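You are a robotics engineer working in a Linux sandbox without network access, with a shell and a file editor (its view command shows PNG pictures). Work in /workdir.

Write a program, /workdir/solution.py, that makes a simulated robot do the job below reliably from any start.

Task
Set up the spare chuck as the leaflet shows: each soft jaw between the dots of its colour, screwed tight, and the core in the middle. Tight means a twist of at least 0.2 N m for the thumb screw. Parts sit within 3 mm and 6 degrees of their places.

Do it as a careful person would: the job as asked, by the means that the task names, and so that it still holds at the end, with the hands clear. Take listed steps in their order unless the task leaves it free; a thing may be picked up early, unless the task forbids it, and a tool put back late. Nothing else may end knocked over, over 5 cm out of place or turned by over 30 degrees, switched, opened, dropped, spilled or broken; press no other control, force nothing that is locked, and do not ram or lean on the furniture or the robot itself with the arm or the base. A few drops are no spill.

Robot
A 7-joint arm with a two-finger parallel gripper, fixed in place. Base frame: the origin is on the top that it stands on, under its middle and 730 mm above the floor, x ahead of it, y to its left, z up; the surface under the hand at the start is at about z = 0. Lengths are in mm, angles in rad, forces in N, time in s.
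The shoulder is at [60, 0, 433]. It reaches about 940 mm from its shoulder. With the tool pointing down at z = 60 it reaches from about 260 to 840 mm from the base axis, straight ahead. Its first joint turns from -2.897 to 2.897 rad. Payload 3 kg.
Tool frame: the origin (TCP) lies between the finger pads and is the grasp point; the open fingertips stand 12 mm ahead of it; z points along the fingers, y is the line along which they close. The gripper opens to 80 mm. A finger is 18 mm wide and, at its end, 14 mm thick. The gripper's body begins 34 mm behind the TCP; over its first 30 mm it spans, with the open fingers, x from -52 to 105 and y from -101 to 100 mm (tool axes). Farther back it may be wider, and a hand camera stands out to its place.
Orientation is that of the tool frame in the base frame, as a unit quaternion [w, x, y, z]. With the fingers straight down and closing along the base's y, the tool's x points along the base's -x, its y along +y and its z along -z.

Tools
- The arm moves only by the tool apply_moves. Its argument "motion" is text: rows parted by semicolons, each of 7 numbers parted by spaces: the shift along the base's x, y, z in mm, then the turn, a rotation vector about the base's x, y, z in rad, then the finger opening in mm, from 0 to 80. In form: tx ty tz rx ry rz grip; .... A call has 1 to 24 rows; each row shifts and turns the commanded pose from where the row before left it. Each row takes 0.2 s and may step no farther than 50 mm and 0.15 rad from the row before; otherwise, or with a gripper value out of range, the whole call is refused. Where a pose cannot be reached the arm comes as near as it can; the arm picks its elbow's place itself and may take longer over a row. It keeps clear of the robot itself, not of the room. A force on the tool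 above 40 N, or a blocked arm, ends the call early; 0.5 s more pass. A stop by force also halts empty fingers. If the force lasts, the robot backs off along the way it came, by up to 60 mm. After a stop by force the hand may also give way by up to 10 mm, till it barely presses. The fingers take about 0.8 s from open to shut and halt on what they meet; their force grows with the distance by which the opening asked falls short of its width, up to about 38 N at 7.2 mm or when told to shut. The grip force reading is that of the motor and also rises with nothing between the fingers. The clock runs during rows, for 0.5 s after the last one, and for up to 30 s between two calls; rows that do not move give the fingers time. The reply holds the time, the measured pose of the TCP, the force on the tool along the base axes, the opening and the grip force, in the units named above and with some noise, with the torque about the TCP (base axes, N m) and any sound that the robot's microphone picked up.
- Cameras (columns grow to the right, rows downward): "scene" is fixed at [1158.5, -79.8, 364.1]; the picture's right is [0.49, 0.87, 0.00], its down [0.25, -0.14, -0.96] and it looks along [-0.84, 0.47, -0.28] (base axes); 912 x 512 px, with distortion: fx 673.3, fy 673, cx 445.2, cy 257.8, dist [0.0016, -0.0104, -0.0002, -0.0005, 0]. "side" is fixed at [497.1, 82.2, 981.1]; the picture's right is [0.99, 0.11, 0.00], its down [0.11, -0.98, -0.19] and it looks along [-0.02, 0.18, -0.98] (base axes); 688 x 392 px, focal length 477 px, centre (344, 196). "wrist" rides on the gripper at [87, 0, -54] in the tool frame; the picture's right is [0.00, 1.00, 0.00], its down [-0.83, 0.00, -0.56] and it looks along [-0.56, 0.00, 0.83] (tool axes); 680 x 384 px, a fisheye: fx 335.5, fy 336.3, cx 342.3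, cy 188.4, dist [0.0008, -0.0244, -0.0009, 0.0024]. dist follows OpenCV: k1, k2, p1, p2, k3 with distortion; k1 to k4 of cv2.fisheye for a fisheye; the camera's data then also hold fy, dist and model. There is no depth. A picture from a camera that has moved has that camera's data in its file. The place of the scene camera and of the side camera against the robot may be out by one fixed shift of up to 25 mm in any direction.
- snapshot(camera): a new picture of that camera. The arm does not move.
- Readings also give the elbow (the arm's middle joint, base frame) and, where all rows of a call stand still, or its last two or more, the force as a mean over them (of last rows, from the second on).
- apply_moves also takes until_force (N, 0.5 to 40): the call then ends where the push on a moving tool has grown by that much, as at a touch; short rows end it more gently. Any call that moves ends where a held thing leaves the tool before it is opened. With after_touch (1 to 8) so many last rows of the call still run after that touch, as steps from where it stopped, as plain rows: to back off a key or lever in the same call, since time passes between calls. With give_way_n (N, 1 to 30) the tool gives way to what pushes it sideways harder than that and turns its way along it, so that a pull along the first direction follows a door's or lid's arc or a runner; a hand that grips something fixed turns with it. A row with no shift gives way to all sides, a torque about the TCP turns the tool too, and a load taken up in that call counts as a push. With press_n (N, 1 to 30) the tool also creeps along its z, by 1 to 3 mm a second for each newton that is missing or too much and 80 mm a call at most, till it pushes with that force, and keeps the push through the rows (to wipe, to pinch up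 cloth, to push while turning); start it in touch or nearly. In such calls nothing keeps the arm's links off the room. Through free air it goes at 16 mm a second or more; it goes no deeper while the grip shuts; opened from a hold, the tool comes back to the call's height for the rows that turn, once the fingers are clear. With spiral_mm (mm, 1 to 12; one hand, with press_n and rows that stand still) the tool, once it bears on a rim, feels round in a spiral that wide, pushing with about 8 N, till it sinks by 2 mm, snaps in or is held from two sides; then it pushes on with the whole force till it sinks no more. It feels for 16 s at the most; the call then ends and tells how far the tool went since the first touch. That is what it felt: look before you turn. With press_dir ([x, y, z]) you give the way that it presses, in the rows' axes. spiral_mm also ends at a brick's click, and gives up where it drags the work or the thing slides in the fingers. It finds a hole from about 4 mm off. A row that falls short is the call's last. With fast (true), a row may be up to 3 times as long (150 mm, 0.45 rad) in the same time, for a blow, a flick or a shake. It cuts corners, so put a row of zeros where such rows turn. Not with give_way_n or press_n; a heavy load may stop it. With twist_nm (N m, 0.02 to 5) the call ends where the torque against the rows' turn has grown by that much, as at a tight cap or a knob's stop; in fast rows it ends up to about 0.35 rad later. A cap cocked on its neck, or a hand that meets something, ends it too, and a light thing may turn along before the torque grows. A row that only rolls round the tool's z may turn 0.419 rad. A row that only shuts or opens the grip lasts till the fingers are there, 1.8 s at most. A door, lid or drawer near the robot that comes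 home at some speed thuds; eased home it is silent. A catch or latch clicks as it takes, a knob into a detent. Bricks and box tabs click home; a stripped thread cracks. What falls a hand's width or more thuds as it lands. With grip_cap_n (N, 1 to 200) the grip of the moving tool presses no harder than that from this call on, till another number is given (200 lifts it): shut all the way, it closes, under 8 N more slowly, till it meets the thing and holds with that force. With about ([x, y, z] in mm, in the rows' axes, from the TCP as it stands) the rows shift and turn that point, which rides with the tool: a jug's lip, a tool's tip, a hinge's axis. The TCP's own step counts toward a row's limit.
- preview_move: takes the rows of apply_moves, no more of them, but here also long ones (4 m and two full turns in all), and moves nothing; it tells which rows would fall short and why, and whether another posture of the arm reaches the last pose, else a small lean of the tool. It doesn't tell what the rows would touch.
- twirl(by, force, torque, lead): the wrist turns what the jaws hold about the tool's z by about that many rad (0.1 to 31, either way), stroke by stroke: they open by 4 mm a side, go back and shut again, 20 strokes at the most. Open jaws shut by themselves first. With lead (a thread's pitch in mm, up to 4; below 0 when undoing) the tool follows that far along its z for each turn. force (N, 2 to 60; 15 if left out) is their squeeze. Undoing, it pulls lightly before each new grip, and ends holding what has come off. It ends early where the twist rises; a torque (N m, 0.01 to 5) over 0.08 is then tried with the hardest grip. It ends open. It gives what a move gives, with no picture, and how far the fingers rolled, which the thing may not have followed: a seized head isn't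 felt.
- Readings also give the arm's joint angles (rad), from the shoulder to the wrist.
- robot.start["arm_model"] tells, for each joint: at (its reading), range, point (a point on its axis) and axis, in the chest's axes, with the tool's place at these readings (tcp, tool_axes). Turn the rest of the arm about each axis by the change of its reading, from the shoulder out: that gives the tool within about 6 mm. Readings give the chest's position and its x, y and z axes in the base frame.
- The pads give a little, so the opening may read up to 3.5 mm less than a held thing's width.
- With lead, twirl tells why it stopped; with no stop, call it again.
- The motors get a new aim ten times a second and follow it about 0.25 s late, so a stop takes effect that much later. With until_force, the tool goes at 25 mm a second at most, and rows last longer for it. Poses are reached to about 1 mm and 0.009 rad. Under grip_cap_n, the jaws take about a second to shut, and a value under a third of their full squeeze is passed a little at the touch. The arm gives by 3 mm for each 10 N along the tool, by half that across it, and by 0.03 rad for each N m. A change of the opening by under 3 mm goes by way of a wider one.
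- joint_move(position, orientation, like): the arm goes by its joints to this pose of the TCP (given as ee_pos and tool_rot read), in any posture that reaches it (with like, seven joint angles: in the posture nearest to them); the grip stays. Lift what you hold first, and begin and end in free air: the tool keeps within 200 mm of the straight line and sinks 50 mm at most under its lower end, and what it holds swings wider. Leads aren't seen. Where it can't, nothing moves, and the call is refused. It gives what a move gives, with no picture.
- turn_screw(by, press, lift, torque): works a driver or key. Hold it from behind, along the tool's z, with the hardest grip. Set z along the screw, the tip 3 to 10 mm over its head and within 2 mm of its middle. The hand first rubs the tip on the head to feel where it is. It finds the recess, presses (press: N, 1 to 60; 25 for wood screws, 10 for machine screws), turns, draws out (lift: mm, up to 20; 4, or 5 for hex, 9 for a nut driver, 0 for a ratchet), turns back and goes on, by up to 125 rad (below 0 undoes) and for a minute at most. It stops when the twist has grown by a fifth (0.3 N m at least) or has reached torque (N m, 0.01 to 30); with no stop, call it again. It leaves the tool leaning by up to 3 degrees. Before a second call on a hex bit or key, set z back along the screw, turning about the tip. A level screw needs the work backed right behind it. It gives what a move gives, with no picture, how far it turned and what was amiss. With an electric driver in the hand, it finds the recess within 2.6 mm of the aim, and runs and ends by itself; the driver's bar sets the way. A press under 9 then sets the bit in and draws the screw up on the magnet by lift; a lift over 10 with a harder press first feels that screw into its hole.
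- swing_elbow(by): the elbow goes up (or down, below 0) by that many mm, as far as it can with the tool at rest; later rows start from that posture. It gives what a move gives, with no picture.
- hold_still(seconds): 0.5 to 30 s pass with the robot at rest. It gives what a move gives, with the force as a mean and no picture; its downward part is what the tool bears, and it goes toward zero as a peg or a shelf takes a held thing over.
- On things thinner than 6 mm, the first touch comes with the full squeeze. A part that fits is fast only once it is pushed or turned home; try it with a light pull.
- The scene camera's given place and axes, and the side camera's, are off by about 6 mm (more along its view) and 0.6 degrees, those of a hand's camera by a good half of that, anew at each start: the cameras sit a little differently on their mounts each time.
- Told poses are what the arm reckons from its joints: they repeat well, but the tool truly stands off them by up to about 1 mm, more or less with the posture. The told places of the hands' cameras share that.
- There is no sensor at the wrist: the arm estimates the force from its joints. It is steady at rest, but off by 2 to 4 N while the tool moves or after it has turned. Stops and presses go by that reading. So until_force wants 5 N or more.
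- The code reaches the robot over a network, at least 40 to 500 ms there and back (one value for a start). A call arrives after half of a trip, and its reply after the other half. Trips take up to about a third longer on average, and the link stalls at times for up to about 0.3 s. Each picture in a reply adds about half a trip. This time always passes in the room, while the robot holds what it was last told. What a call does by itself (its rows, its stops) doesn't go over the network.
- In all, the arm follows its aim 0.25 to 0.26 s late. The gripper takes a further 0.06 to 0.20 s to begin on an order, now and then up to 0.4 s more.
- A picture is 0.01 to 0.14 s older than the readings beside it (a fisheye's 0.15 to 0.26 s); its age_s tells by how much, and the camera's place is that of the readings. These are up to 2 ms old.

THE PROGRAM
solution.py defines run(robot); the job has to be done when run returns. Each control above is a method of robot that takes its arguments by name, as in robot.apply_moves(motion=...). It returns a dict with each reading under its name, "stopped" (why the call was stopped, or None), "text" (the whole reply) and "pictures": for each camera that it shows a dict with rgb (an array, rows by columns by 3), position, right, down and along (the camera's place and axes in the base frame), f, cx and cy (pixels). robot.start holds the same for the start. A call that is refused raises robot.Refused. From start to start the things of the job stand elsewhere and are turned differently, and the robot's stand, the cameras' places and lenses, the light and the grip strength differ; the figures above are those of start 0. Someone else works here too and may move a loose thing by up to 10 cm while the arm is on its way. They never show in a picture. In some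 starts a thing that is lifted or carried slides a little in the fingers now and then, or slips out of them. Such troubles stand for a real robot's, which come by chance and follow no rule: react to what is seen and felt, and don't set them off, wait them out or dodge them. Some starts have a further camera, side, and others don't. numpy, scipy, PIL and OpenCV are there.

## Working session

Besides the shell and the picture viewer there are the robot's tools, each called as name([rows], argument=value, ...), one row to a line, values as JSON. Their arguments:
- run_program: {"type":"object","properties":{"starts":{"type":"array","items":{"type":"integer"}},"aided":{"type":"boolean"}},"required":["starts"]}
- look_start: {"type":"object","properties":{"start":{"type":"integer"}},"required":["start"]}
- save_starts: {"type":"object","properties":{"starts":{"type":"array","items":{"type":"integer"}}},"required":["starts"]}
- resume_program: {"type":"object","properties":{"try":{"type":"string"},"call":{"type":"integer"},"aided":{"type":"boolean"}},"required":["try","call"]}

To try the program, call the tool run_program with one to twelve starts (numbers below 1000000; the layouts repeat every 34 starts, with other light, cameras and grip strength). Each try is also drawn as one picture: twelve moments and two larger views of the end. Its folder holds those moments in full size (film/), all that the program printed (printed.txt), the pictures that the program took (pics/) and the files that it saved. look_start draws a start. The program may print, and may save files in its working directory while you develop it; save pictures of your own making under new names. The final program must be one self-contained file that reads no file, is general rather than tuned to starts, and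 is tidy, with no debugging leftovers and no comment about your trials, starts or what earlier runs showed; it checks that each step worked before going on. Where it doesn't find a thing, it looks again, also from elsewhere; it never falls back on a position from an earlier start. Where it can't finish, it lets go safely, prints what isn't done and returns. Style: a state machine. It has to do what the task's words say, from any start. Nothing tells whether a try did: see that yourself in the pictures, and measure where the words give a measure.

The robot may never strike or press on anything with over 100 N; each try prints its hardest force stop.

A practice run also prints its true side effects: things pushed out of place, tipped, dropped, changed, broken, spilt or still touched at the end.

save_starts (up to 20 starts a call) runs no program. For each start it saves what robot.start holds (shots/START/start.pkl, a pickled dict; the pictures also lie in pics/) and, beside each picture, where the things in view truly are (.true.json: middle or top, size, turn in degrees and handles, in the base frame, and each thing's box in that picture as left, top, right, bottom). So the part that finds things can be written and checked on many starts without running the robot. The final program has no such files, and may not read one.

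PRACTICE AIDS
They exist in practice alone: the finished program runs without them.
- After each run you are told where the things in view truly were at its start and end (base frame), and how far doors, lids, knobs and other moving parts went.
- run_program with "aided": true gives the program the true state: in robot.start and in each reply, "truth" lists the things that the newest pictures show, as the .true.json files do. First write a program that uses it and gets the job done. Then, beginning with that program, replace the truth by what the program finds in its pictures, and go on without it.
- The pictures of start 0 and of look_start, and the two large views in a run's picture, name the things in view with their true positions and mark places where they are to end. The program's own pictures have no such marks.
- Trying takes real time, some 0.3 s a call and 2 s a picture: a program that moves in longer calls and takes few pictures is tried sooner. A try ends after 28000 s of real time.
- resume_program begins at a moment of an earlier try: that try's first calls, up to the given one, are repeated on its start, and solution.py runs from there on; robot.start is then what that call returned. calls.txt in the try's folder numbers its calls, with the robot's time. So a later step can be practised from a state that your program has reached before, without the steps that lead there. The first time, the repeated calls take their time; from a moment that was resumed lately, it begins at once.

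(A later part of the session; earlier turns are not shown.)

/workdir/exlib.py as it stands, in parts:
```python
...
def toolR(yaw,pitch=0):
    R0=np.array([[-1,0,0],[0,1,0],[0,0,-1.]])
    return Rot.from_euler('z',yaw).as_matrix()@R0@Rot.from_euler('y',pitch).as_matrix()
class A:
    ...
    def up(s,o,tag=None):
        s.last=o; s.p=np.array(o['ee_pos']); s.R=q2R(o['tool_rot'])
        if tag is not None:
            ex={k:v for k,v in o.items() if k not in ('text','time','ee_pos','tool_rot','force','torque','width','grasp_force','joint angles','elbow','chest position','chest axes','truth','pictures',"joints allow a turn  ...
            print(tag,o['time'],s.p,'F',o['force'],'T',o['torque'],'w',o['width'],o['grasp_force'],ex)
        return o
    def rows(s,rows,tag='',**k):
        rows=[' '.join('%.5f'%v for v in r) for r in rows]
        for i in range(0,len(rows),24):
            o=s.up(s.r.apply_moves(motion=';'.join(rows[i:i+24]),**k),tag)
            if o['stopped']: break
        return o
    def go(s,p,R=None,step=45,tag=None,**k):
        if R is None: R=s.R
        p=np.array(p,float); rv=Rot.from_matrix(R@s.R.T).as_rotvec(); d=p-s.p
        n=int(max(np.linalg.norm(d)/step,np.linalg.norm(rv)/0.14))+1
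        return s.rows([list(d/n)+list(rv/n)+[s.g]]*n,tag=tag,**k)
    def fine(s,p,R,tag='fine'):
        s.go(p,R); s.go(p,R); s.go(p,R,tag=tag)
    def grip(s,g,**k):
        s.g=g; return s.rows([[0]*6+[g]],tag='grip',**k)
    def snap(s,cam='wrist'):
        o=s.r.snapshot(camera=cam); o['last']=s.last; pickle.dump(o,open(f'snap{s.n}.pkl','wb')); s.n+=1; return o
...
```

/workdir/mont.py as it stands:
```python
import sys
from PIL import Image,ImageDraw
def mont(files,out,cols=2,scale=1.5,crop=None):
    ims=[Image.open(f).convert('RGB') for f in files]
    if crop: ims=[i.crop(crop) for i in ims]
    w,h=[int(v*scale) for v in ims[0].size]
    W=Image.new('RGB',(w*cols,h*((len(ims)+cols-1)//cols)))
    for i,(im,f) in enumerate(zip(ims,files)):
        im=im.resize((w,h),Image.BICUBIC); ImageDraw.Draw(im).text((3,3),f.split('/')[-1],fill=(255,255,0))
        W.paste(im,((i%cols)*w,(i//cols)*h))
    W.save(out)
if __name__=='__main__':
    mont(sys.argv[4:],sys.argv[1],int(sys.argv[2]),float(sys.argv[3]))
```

View /workdir/pics/m.png

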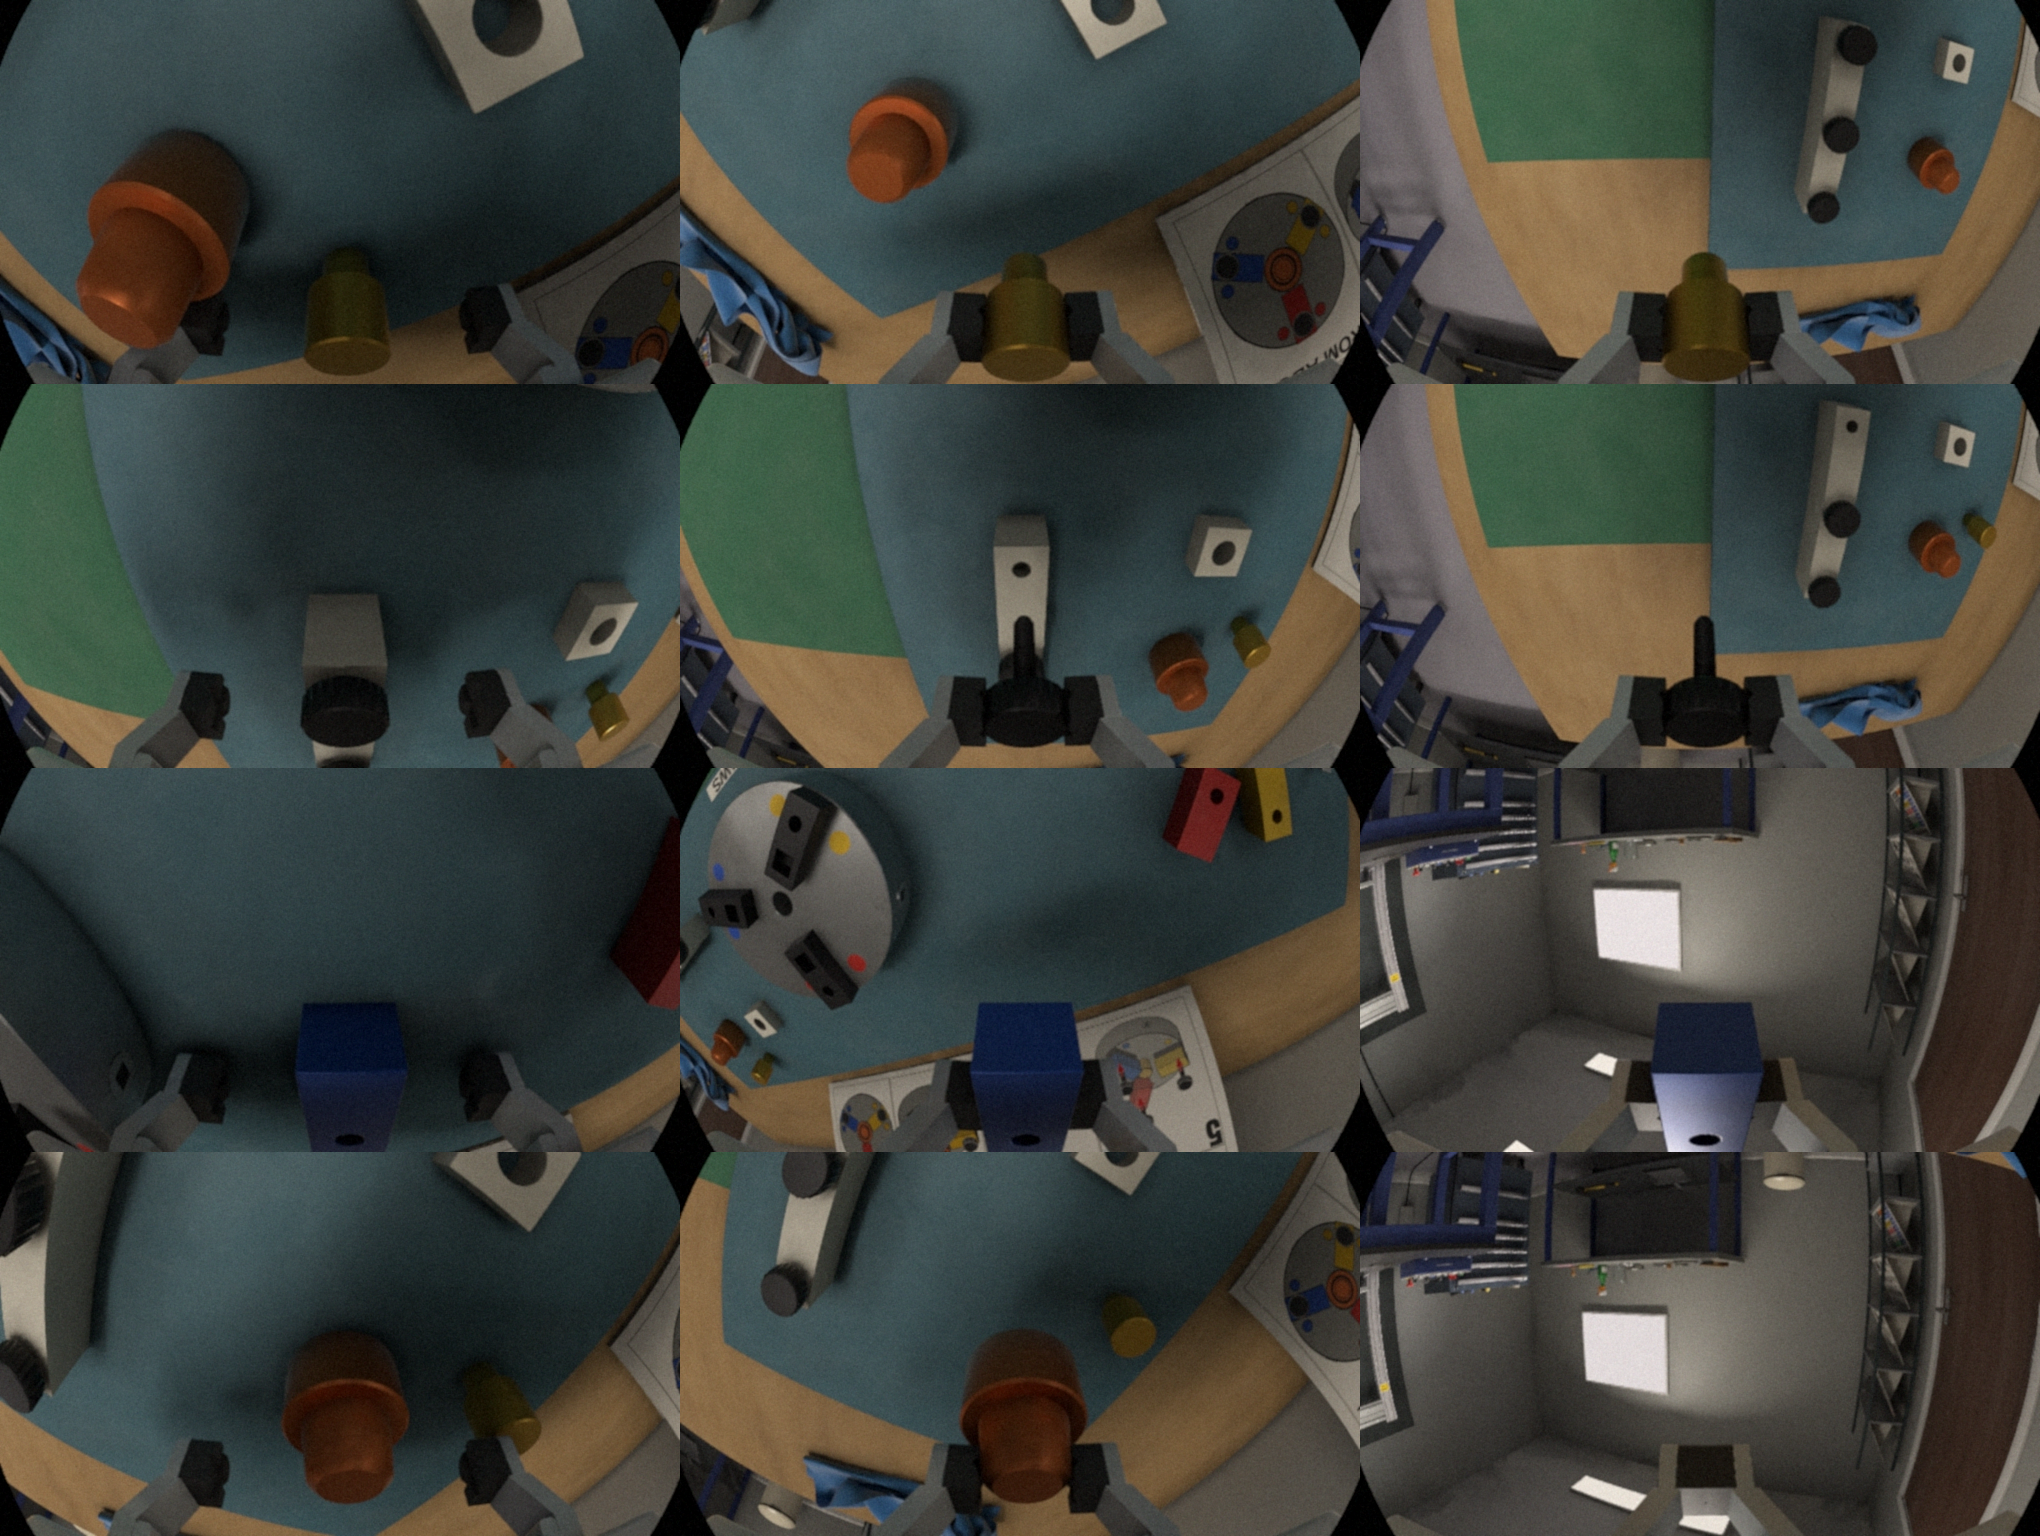

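View /workdir/pics/m2.png

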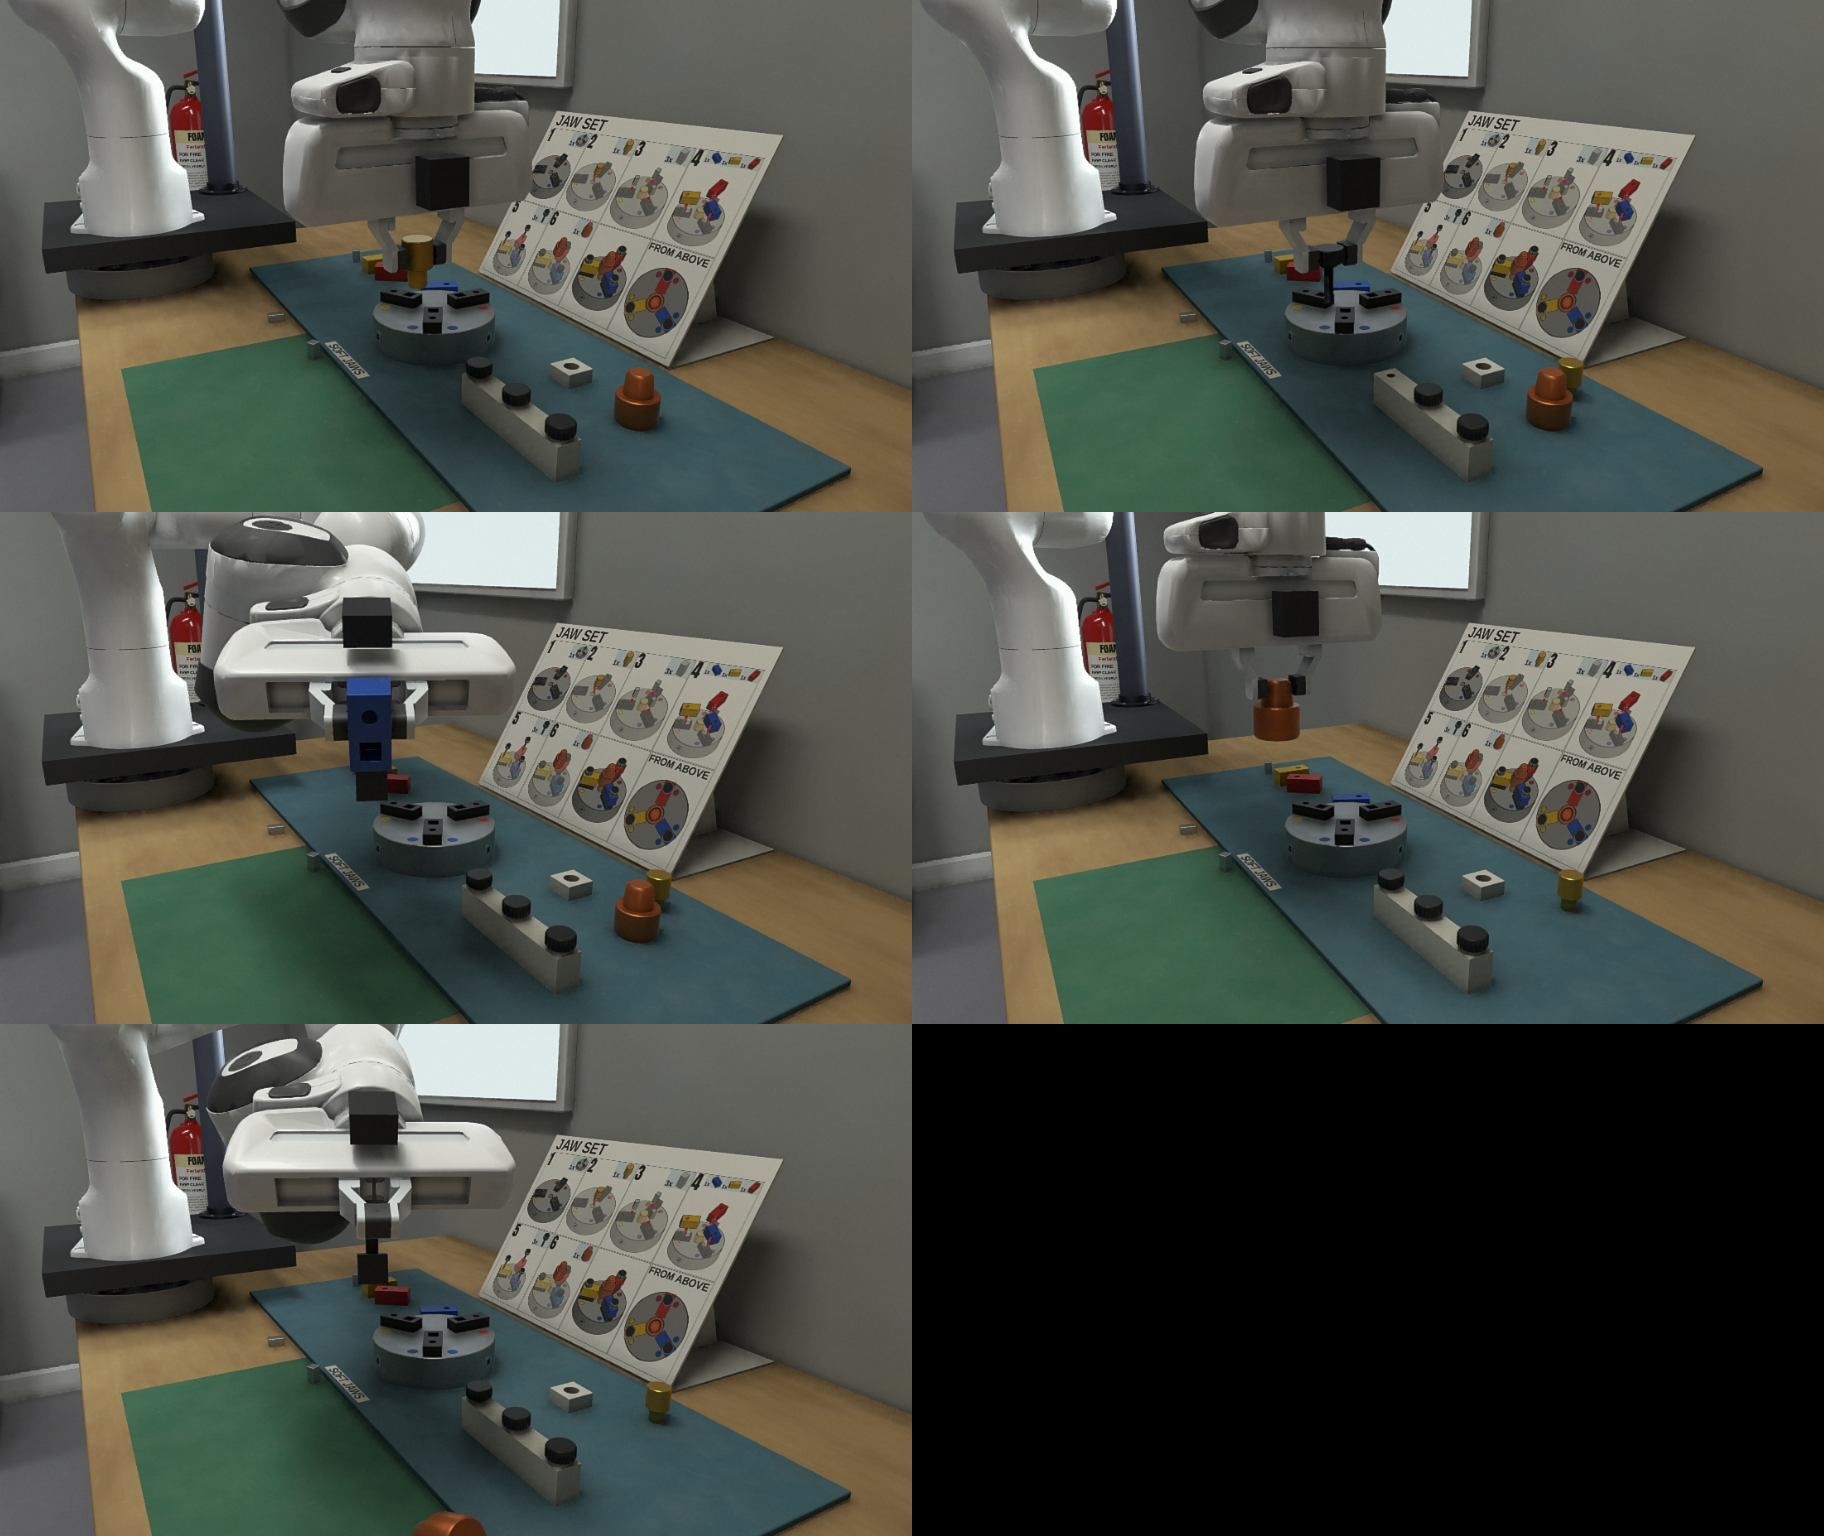

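```bash
cd /workdir; cat > geo.py <<'E'
import numpy as np,pickle,cv2
from scipy.spatial.transform import Rotation as Rot
from scipy.optimize import least_squares
np.set_printoptions(precision=3,suppress=True,linewidth=200)
def load(run,i): 
    o=pickle.load(open(f'runs/{run}/snap{i}.pkl','rb')); return list(o['pictures'].values())[0]
def campose(c,x):
    R=np.c_[c['right'],c['down'],c['along']]; U,_,V=np.linalg.svd(R);R=U@V
    return c['position']+R@x[:3],R@Rot.from_rotvec(x[3:6]).as_matrix()
def proj(c,x,P):
    p,R=campose(c,x); v=(P-p)@R
    r=np.hypot(v[...,0],v[...,1]); th=np.arctan2(r,v[...,2]); k=c['dist']; t2=th*th
    td=th*(1+t2*(k[0]+t2*(k[1]+t2*(k[2]+t2*k[3]))))/np.maximum(r,1e-9)
    return np.stack([c['f']*td*v[...,0]+c['cx'],c['fy']*td*v[...,1]+c['cy']],-1)
def rect(c,x,ctr,z,half,res):
    g=np.arange(-half,half+1e-6,res); X,Y=np.meshgrid(g,-g)
    P=np.stack([X+ctr[0],Y+ctr[1],np.full_like(X,z)],-1); uv=proj(c,x,P).astype(np.float32)
    return cv2.remap(c['rgb'],uv[...,0],uv[...,1],cv2.INTER_CUBIC),P
def dots(g):
    out=[]
    for a in np.radians([90,210,330]):
        e=np.array([np.cos(a),np.sin(a)]);n=np.array([-e[1],e[0]])
        for s in(-1,1): out.append(e*g[0]+n*s*g[1])
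    return np.array(out)
if __name__=='__main__':
    C=[load('004_start0',i) for i in range(7)]
    x=np.zeros(6); ch=np.array([470,290,50,0.]); g=np.array([58,23.])
    def D(ch,g):
        d=dots(g);c,s=np.cos(ch[3]),np.sin(ch[3]); return np.c_[d@np.array([[c,s],[-s,c]])+ch[:2],np.full(6,ch[2])]
    for it in range(4):
        obs=[]
        for i,c in enumerate(C):
            for j,d in enumerate(D(ch,g)):
                im,P=rect(c,x,d,ch[2],13,.2); f=cv2.GaussianBlur(im.astype(float),(0,0),1.5)+3; f/=f.sum(-1,keepdims=True)
                s=[f[...,0]-f[...,1]/2-f[...,2]/2,f[...,0]/2+f[...,1]/2-f[...,2],f[...,2]-f[...,0]/2-f[...,1]/2][j//2]
                f=cv2.GaussianBlur(im.astype(float),(0,0),1.5)
                s=[f[...,0]-f[...,1]/2-f[...,2]/2,f[...,0]/2+f[...,1]/2-f[...,2],f[...,2]-f[...,0]/2-f[...,1]/2][j//2]
                m=s>(np.percentile(s,92)+np.percentile(s,30))/2
                A=m.sum()*.04; pc=P[m].mean(0); cov=np.linalg.eigvalsh(np.cov(P[m][:,:2].T))
                if cov[0]/cov[1]>.88: obs.append((i,j,proj(c,x,pc),2*np.sqrt(A/np.pi)))
        def res(v):
            d=D(v[6:10],v[10:12]); return np.concatenate([proj(C[i],v[:6],d[j])-uv for i,j,uv,_ in obs])
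        r=least_squares(res,np.r_[x,ch,g],x_scale=[1,1,1,.01,.01,.01,1,1,1,.01,1,1]); x,ch,g=r.x[:6],r.x[6:10],r.x[10:]
        print(len(obs),r.x,r.fun.std(),np.mean([o[3] for o in obs]))
    print(np.sqrt(np.diag(np.linalg.inv(r.jac.T@r.jac)))*r.fun.std())
    for i in range(7): print(i,np.array([f for f,o in zip(r.fun.reshape(-1,2),obs) if o[0]==i]).round(1).tolist())
    np.save('cal0.npy',r.x)
    W=[]
    for z in (ch[2],ch[2]+12):
        im=np.mean([rect(c,x,ch,z,85,.2)[0] for c in C],0); im=np.clip(255*(im/160)**.6,0,255).astype(np.uint8)
        for k in range(0,851,50): im[k//1-25 if k else 0,:6]=255
        W.append(im)
    cv2.imwrite('pics/m.png',np.hstack(W)[...,::-1])
    for z in (60,61,62,63,64):
        ims=[rect(c,x,ch+[0,50,0,0],z+ch[2]-50,32,.2)[0].mean(-1) for c in C]
        ims=[cv2.GaussianBlur(i,(0,0),2) for i in ims]; G=[np.stack(np.gradient(np.log(i+5))) for i in ims]
        print(z,(np.mean(G,0)**2).sum())
E
python3 geo.py
```

```text
40 [ -1.29   -3.293  -0.87   -0.009   0.008   0.007 469.823 290.171  48.28   -0.004  57.371  23.301] 0.21212491821605528 12.422382953733205
40 [ -1.296  -3.3    -0.888  -0.009   0.008   0.007 469.826 290.172  48.293  -0.004  57.372  23.302] 0.21124464331534393 12.582862962618263
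40 [ -1.297  -3.301  -0.886  -0.009   0.008   0.007 469.825 290.172  48.29   -0.004  57.373  23.302] 0.21140352440702634 12.583460113150593
40 [ -1.298  -3.3    -0.884  -0.009   0.008   0.007 469.826 290.172  48.29   -0.004  57.372  23.301] 0.21128362410251378 12.583659010391774
[0.2   0.235 0.376 0.001 0.001 0.002 0.021 0.021 0.141 0.002 0.1   0.043]
0 [[-0.1, -0.2], [-0.1, -0.2], [-0.1, -0.1], [-0.3, -0.0], [-0.1, -0.1], [-0.3, 0.1]]
1 [[0.2, 0.6], [0.0, 0.3], [0.0, 0.4], [0.1, 0.2], [0.2, 0.3], [-0.1, 0.3]]
2 [[-0.0, -0.4], [0.2, -0.5], [0.3, -0.3], [0.2, -0.2]]
3 [[0.3, 0.2], [0.2, -0.0], [0.1, 0.2], [0.2, 0.1], [0.2, -0.0], [0.2, 0.0]]
4 [[0.1, 0.2], [-0.0, 0.3], [-0.1, 0.1], [-0.3, 0.2], [-0.2, 0.2], [-0.3, 0.3]]
5 [[-0.0, -0.4], [-0.0, -0.2], [-0.1, -0.2], [-0.3, -0.3], [-0.1, -0.4], [-0.1, -0.5]]
6 [[0.1, 0.0], [0.1, -0.0], [-0.1, 0.1], [0.1, 0.1], [0.0, -0.0], [-0.0, -0.1]]
60 56.3269138173532
61 60.7899970344709
62 64.29190045788528
63 64.71828175436848
64 61.343672465497306
```

View /workdir/pics/m.png

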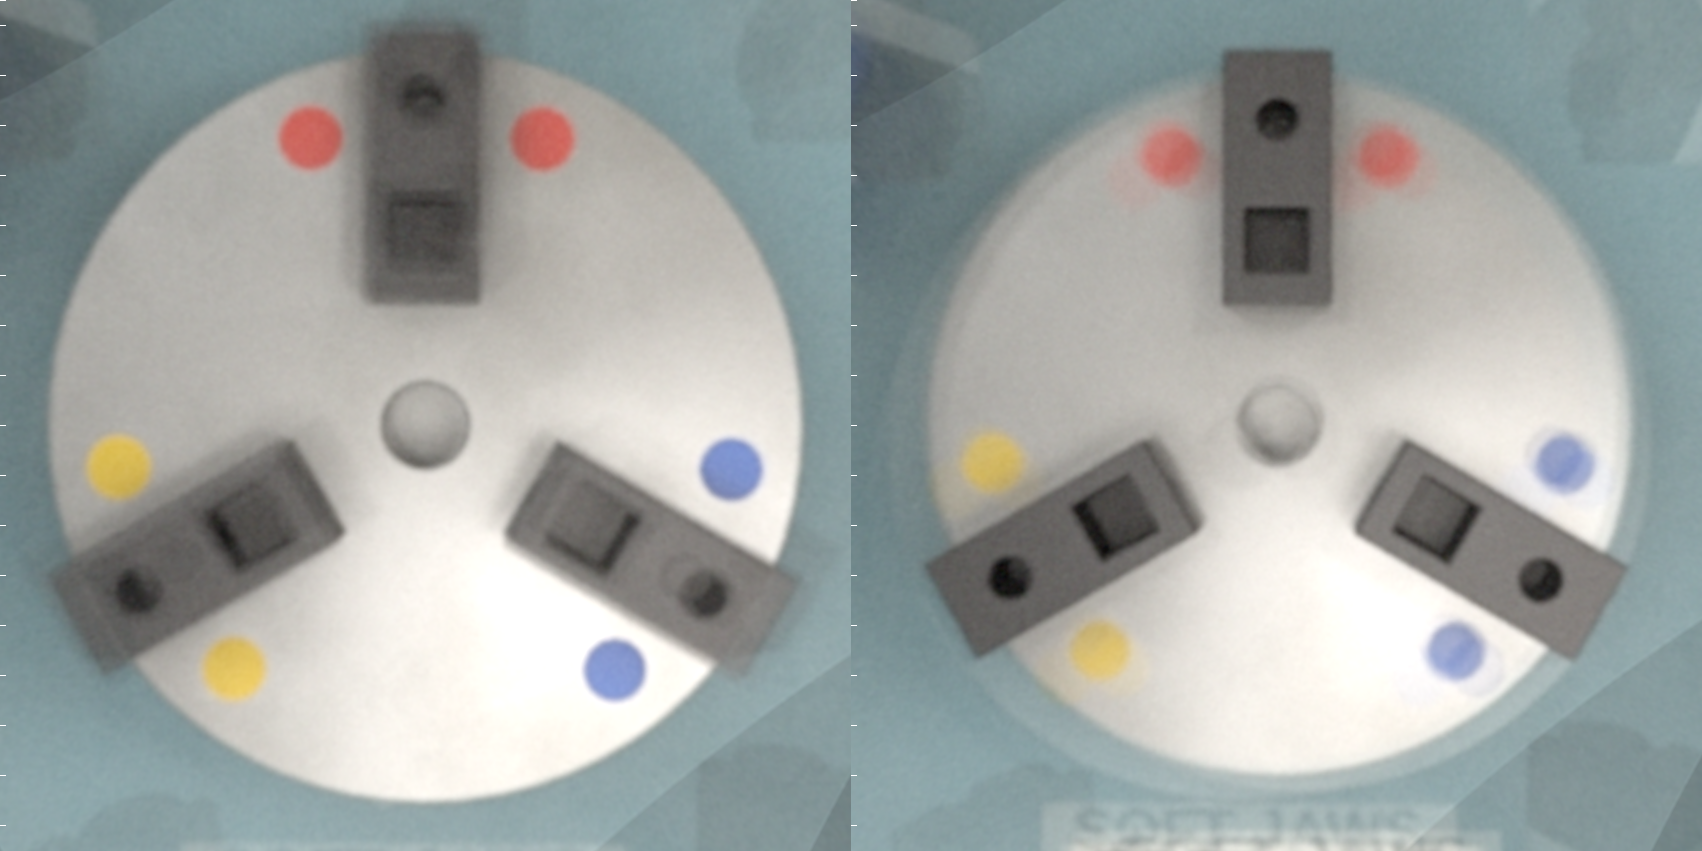

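```bash
cd /workdir; cat >> exlib.py <<'E'
    def truth(s,name):
        o=s.snap()
        for t in o.get('truth',[]):
            if name in t['name']: print('   TRUTH',t['name'],t['centre'],t['yaw'],t['tilt'],t['foot_top_z'])
    def still(s,n=2,tag='still',**k): return s.rows([[0]*6+[s.g]]*n,tag=tag,**k)
E
cat exlib.py > solution.py; cat >> solution.py <<'E'
def run(robot):
    a=A(robot); c=np.array([470,290.,0]); Z=np.array([0,0,1.])
    def e(d): return np.array([np.cos(np.radians(d)),np.sin(np.radians(d)),0])
    def pick(p,yaw,g):
        R=toolR(np.radians(yaw)); a.g=g; p=np.array(p,float); a.go([p[0],p[1],150],R); a.fine(p+Z*30,R,None); a.go(p,R,step=10,tag='at'); a.grip(0); a.go([p[0],p[1],150],R)
    def put(p,yaw,off,depth,g,sp=3,press=8):
        R=toolR(np.radians(yaw)); p=np.array(p,float)+[off[0],off[1],0]; a.go([p[0],p[1],160],R); a.fine(p+Z*5,R,'above')
        o=a.go(p-Z*depth,R,step=3,until_force=6,tag='touch')
        if a.p[2]>p[2]-3: a.still(2,'spiral',press_n=press,spiral_mm=sp)
        else: a.still(3,'press',press_n=press)
        a.grip(g); a.go(a.p+Z*70,R)
    pick([714,424,46],30,45); put(c+Z*(48+38),30,(1.5,0),22,45); a.truth('stop')
    pick([434,145,24],29,40); put(c+37*e(330)+Z*(61+24),-30,(0,0),14,24); a.truth('tenon')
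    pick([105,332,32],74,40); put(c+37*e(90)+Z*(61+24),90,(1.2,1.0),14,24); a.truth('tenon')
    pick([343,366,24],67,50); put(c+49*e(330)+Z*(72+16),-30,(1.0,-1.0),14,40); a.truth('blue')
    pick([640,250,55],0,45); put(c+61*e(330)+Z*(85+46),-30,(1.0,0),40,45); a.truth('screw')
    a.go(a.p-Z*69.5); 
    for i in range(4):
        o=a.up(robot.twirl(by=25,force=15,torque=0.3,lead=1.25),'twirl'); 
        if 'twist' in o['text'].split('time')[0] : pass
        print(o['text'][:300].split('time:')[0])
    a.g=45; a.grip(45); a.go(a.p+Z*70); a.truth('screw'); a.snap('scene')
E
```

```text
(no output)
```

run_program(starts=[0], aided=true)

```text
start 0: the program ran to its end; ended at 335 s after 89 calls; force stops 0; side effects: none; picture: runs/005_start0/film.png
truly, at the start (base frame, mm): depth stop middle [714.0, 424.0, 28.0], turned 119.0 degrees; tenon block middle [434.0, 145.0, 11.0], turned -151.0 degrees; red soft jaw middle [222.0, 347.0, 20.0], turned -126.0 degrees; tenon block middle [105.0, 332.0, 19.0], turned -16.0 degrees; yellow soft jaw middle [170.0, 348.0, 20.0], turned 90.0 degrees; tenon block middle [294.0, 138.0, 6.0], turned -10.0 degrees; blue soft jaw middle [343.0, 366.0, 20.0], turned 67.0 degrees; round mould core middle [740.0, 370.0, 35.0], turned 0.0 degrees; thumb screw middle [640.0, 250.0, 33.0], turned 0.0 degrees; thumb screw middle [705.0, 250.0, 33.0], turned 0.0 degrees; thumb screw middle [770.0, 250.0, 33.0], turned 0.0 degrees; spare chuck middle [470.0, 290.0, 35.0], turned 0.0 degrees; chuck kit board middle [470.0, 320.0, 21.0], turned 0.0 degrees
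truly, at the end (base frame, mm): depth stop middle [470.0, 289.0, 52.0], turned 118.0 degrees; tenon block middle [502.0, 270.0, 63.0], turned 149.0 degrees; red soft jaw middle [222.0, 347.0, 20.0], turned -126.0 degrees; tenon block middle [470.0, 327.0, 63.0], turned -1.0 degrees; yellow soft jaw middle [170.0, 348.0, 20.0], turned 90.0 degrees; tenon block middle [294.0, 138.0, 6.0], turned -10.0 degrees; blue soft jaw middle [512.0, 264.0, 74.0], turned -31.0 degrees; round mould core middle [740.0, 370.0, 35.0], turned 0.0 degrees; thumb screw middle [523.0, 258.0, 77.0], turned -55.0 degrees; thumb screw middle [705.0, 250.0, 33.0], turned 0.0 degrees; thumb screw middle [770.0, 250.0, 33.0], turned 0.0 degrees; spare chuck middle [470.0, 289.0, 35.0], turned -1.0 degrees; chuck kit board middle [470.0, 320.0, 21.0], turned 0.0 degrees; chuck leaflet middle [455.0, 592.0, 133.0], turned 0.0 degrees
e now lies on the row's line, as far along as the tool got"}
press 77.0 [513.1 264.9  77.9] F [-0.5, -2.4, 8.1] T [-0.07, -0.04, -0.03] w 25.8 37.7 {'mean force': [-0.69, -1.22, 6.56]}
grip 78.4 [513.  264.9  77.8] F [0.3, -0.3, -0.1] T [-0.08, -0.06, -0.06] w 39.9 0.1 {'mean force': [0.2, -0.16, 0.11]}
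   TRUTH blue soft jaw [514.0, 265.0, 74.0] -30.0 0 [62.0, 86.0]
at 84.9 [640.2 249.4  54.8] F [-0.8, -0.4, -0.6] T [0.05, 0.1, 0.05] w 44.8 0.0 {}
grip 86.0 [640.  249.8  55.1] F [-0.5, 0.7, -0.1] T [-0.01, 0.16, -0.01] w 24.3 37.8 {'mean force': [-0.46, 0.5, -0.09]}
above 91.0 [524.1 259.3 136. ] F [1.2, -0.1, -0.1] T [-0.13, 0.13, -0.02] w 24.3 37.8 {}
touch 94.0 [523.1 259.1 106.8] F [0.6, -0.6, 0.2] T [0.06, 0.09, 0.0] w 24.3 38.0 {'stopped': "stopped in row 12: the force on the tool changed by as much as was asked; the commanded pose now lies on the row's line, as far along as the tool got", 'stopped in row 12': "the force on the tool changed by as much as was asked; the commanded pose now lies on the row's line, as far along as the tool got"}
press 95.2 [523.1 259.1 106.8] F [-2.1, -2.4, 7.7] T [0.06, 0.11, -0.01] w 24.3 38.3 {'mean force': [-1.84, -2.27, 6.65]}
grip 96.8 [523.1 259.1 106.8] F [1.0, 0.0, -0.3] T [-0.01, 0.12, -0.04] w 45.2 0.1 {'mean force': [0.98, -0.25, -0.04]}
   TRUTH thumb screw [523.0, 259.0, 84.0] -29.0 0 [60.0, 108.0]
   TRUTH thumb screw [705.0, 250.0, 33.0] 0.0 0 [9.0, 57.0]
   TRUTH thumb screw [770.0, 250.0, 33.0] 0.0 0 [9.0, 57.0]
twirl 160.6 [523.  259.  101.2] F [2.2, -0.5, 0.9] T [0.1, -0.21, -0.17] w 38.8 0.1 {'mean force': [1.73, -0.13, 1.04], 'fingers rolled': 17.104, 'strokes': 6}

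twirl 221.4 [523.  259.1  99.5] F [1.2, -0.5, 0.5] T [0.18, -0.21, 0.06] w 39.9 0.1 {'mean force': [1.38, -0.21, 0.49], 'fingers rolled': 15.708, 'strokes': 6}

twirl 272.4 [522.9 258.9  98.3] F [0.2, -0.7, -0.6] T [0.03, 0.04, 0.09] w 38.4 0.1 {'stopped': 'the twist at the wrist rose to the torque asked for', 'mean force': [0.1, -0.78, -0.35], 'fingers rolled': 7.749, 'strokes': 5}

twirl 333.2 [521.5 256.  100.9] F [1.8, -0.9, 1.1] T [0.07, -0.18, 0.04] w 38.8 0.1 {'mean force': [2.36, -0.8, 1.24], 'fingers rolled': 14.137, 'strokes': 6}

grip 334.2 [521.5 256.  100.8] F [1.7, -1.1, 1.5] T [0.09, -0.2, 0.03] w 44.5 0.0 {'mean force': [1.66, -1.12, 1.5]}
   TRUTH thumb screw [523.0, 258.0, 77.0] -55.0 0 [53.0, 101.0]
   TRUTH thumb screw [705.0, 250.0, 33.0] 0.0 0 [9.0, 57.0]
   TRUTH thumb screw [770.0, 250.0, 33.0] 0.0 0 [9.0, 57.0]
```

```bash
cd /workdir; sed -E "s/the commanded pose now lies on the row's line, as far along as the tool got//g; s/the force on the tool changed by as much as was asked/TOUCH/g" runs/005_start0/printed.txt | head -34 | cut -c1-330; python3 mont.py pics/m.png 2 1.2 $(ls runs/005_start0/pics/*_wrist.png | tail -6)
```

```text
at 6.6 [713.5 424.8  46.4] F [-0.6, -0.2, 1.2] T [0.09, 0.04, -0.01] w 44.8 0.1 {}
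grip 7.8 [714.1 424.3  46.7] F [0.3, 0.1, 0.7] T [0.03, 0.19, -0.03] w 24.3 38.2 {'mean force': [0.23, -0.07, 0.84]}
above 13.7 [471.8 290.   91.5] F [1.5, -0.3, -1.6] T [0.1, 0.32, -0.06] w 24.3 38.1 {}
touch 15.9 [470.9 289.9  74.1] F [-1.0, 0.2, 0.8] T [-0.08, -0.11, 0.13] w 24.3 38.2 {'stopped': "stopped in row 8: TOUCH; ", 'stopped in row 8': "TOUCH; "}
press 17.1 [470.9 290.   74.1] F [-4.9, -0.4, 6.7] T [-0.07, -0.17, 0.07] w 24.3 37.9 {'mean force': [-4.51, -0.1, 5.7]}
grip 18.6 [470.9 289.9  74.1] F [-0.7, -0.6, 1.7] T [-0.01, -0.13, 0.12] w 45.2 0.0 {'mean force': [-0.95, -0.59, 1.9]}
   TRUTH depth stop [470.0, 290.0, 52.0] 119.0 0 [32.0, 72.0]
at 25.0 [433.8 145.2  23.6] F [-1.7, -1.0, 0.9] T [0.1, -0.31, 0.16] w 40.3 0.1 {}
grip 26.1 [433.3 144.8  23.6] F [-2.0, -0.4, 0.9] T [0.05, -0.3, 0.11] w 11.0 37.9 {'mean force': [-1.88, -0.28, 1.01]}
above 32.1 [501.6 271.3  90.1] F [1.2, -1.0, 2.2] T [0.19, -0.22, 0.08] w 11.0 37.8 {}
touch 34.1 [502.5 271.1  75.5] F [-0.7, -0.5, 0.1] T [0.02, -0.06, 0.07] w 11.0 38.3 {'stopped': "stopped in row 7: TOUCH; ", 'stopped in row 7': "TOUCH; "}
press 35.3 [502.6 271.2  75.4] F [-3.2, -2.4, 7.2] T [0.0, 0.04, 0.04] w 11.0 38.2 {'mean force': [-3.35, -2.42, 7.37]}
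grip 37.4 [502.5 271.1  75.4] F [0.2, -0.6, 0.3] T [0.05, 0.01, 0.02] w 23.9 0.0 {'mean force': [0.12, -0.65, 0.33]}
   TRUTH tenon block [503.0, 271.0, 63.0] 150.0 0 [52.0, 74.0]
   TRUTH tenon block [105.0, 332.0, 19.0] -16.0 0 [8.0, 30.0]
   TRUTH tenon block [294.0, 138.0, 6.0] -10.0 90 [0.0, 12.0]
at 45.9 [104.6 332.3  32.2] F [-3.7, 2.4, -1.9] T [-0.37, 0.22, 0.06] w 40.3 0.2 {}
grip 47.1 [104.6 332.4  32.2] F [-3.2, 1.4, -1.9] T [-0.31, 0.29, 0.05] w 11.0 37.9 {'mean force': [-3.08, 1.68, -1.86]}
above 53.3 [470.9 327.6  89.2] F [-4.4, 0.0, -3.9] T [-0.07, 0.14, -0.08] w 11.0 38.3 {}
touch 54.6 [470.6 328.3  84.6] F [0.0, 1.4, 2.3] T [-0.19, 0.1, 0.02] w 11.0 37.6 {'stopped': "stopped in row 4: TOUCH; ", 'stopped in row 4': "TOUCH; "}
spiral 57.9 [469.6 327.9  76.4] F [0.4, 0.5, 2.2] T [-0.12, 0.18, 0.05] w 11.0 38.0 {'stopped': 'stopped in row 2: it sank and bears again, or is held from two sides; the commanded pose is now the measured one', 'mean force': [-1.92, -0.31, 6.8], 'the tool went since the first touch': [-0.8, -0.3, -8.3], 'stopped in row 2': 'it 
grip 59.1 [469.6 327.8  76.3] F [0.4, 1.1, 1.1] T [-0.13, 0.12, 0.05] w 23.9 0.1 {'mean force': [0.54, 0.91, 1.4]}
   TRUTH tenon block [503.0, 271.0, 63.0] 150.0 0 [52.0, 74.0]
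   TRUTH tenon block [470.0, 327.0, 63.0] 0.0 0 [52.0, 74.0]
   TRUTH tenon block [294.0, 138.0, 6.0] -10.0 90 [0.0, 12.0]
at 65.5 [343.5 365.5  24. ] F [0.7, 1.4, 1.5] T [-0.22, 0.19, -0.01] w 50.2 0.1 {}
grip 66.7 [343.3 365.4  24. ] F [1.1, 1.9, 1.4] T [-0.22, 0.24, -0.03] w 25.8 37.7 {'mean force': [0.93, 1.88, 1.5]}
above 73.8 [513.4 264.1  93.3] F [3.0, 0.1, 2.1] T [0.05, -0.25, 0.02] w 25.8 37.9 {}
touch 75.9 [513.1 264.4  78. ] F [-0.6, 0.2, 1.3] T [-0.15, -0.13, -0.05] w 25.8 37.7 {'stopped': "stopped in row 7: TOUCH; ", 'stopped in row 7': "TOUCH; "}
press 77.0 [513.1 264.9  77.9] F [-0.5, -2.4, 8.1] T [-0.07, -0.04, -0.03] w 25.8 37.7 {'mean force': [-0.69, -1.22, 6.56]}
grip 78.4 [513.  264.9  77.8] F [0.3, -0.3, -0.1] T [-0.08, -0.06, -0.06] w 39.9 0.1 {'mean force': [0.2, -0.16, 0.11]}
   TRUTH blue soft jaw [514.0, 265.0, 74.0] -30.0 0 [62.0, 86.0]
at 84.9 [640.2 249.4  54.8] F [-0.8, -0.4, -0.6] T [0.05, 0.1, 0.05] w 44.8 0.0 {}
grip 86.0 [640.  249.8  55.1] F [-0.5, 0.7, -0.1] T [-0.01, 0.16, -0.01] w 24.3 37.8 {'mean force': [-0.46, 0.5, -0.09]}
```

View /workdir/pics/m.png

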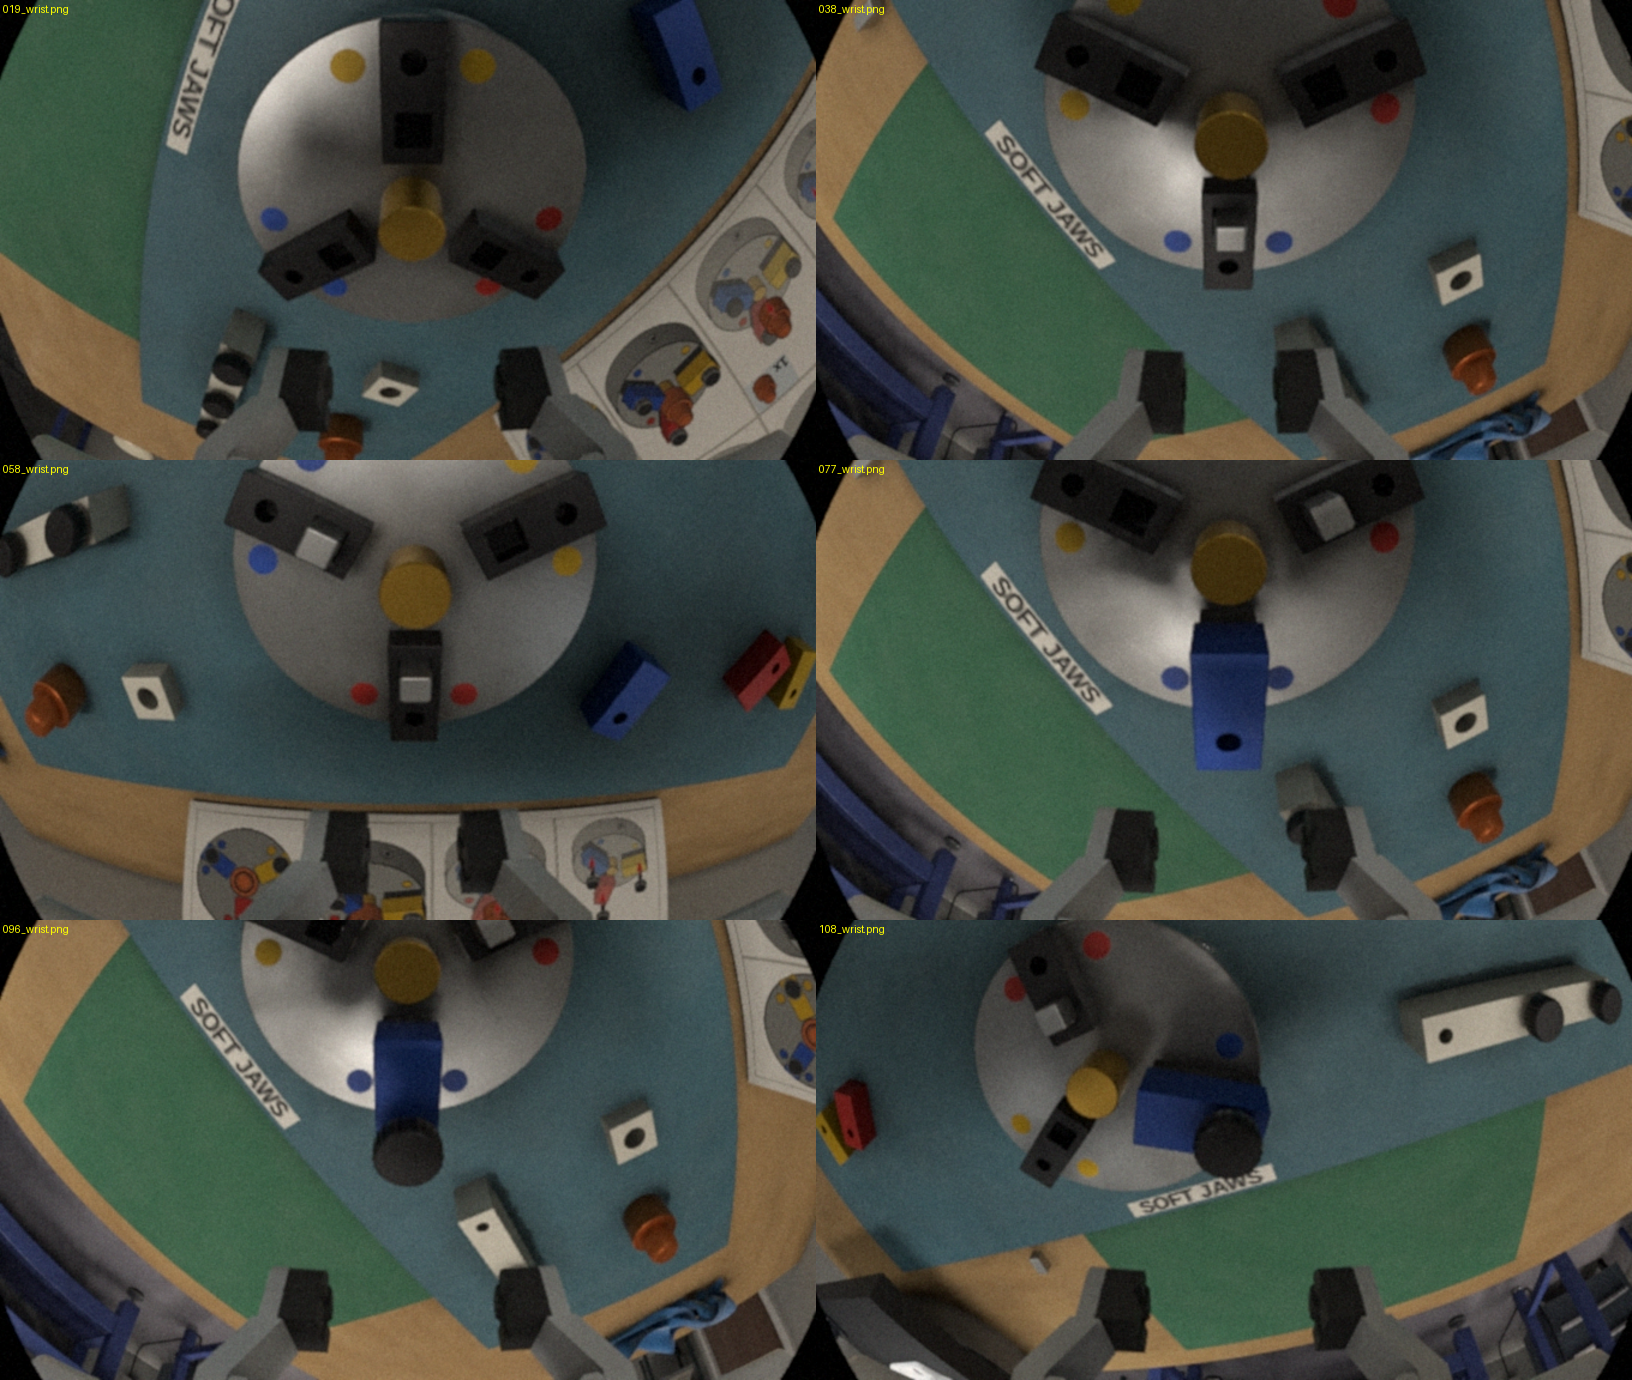

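```bash
cd /workdir; cat > meas.py <<'E'
from geo import *
def pproj(c,P):
    R=np.c_[c['right'],c['down'],c['along']]; v=(P-c['position'])@R; z=np.maximum(v[...,2],1)
    return np.stack([c['f']*v[...,0]/z+c['cx'],c.get('fy',c['f'])*v[...,1]/z+c['cy']],-1)
W=[]
for s in (3,15,26,23,18,24):
    st=pickle.load(open(f'shots/{s}/start.pkl','rb'));c=st['pictures']['side']
    g=np.arange(-300,300,1.); X,Y=np.meshgrid(g,-g); P=np.stack([X,Y,np.full_like(X,100)],-1); uv=pproj(c,P).astype(np.float32)
    im=cv2.remap(c['rgb'],uv[...,0],uv[...,1],cv2.INTER_LINEAR); im=(255*(im/255.)**.6).astype(np.uint8)
    for k in range(0,600,50): im[k,::6]=(255,0,0); im[::6,k]=(255,0,0)
    im[300,:]=(0,255,0);im[:,300]=(0,255,0)
    W.append(im)
cv2.imwrite('pics/m.png',np.vstack([np.hstack(W[:3]),np.hstack(W[3:])])[...,::-1])
E
python3 meas.py
```

```text
(no output)
```

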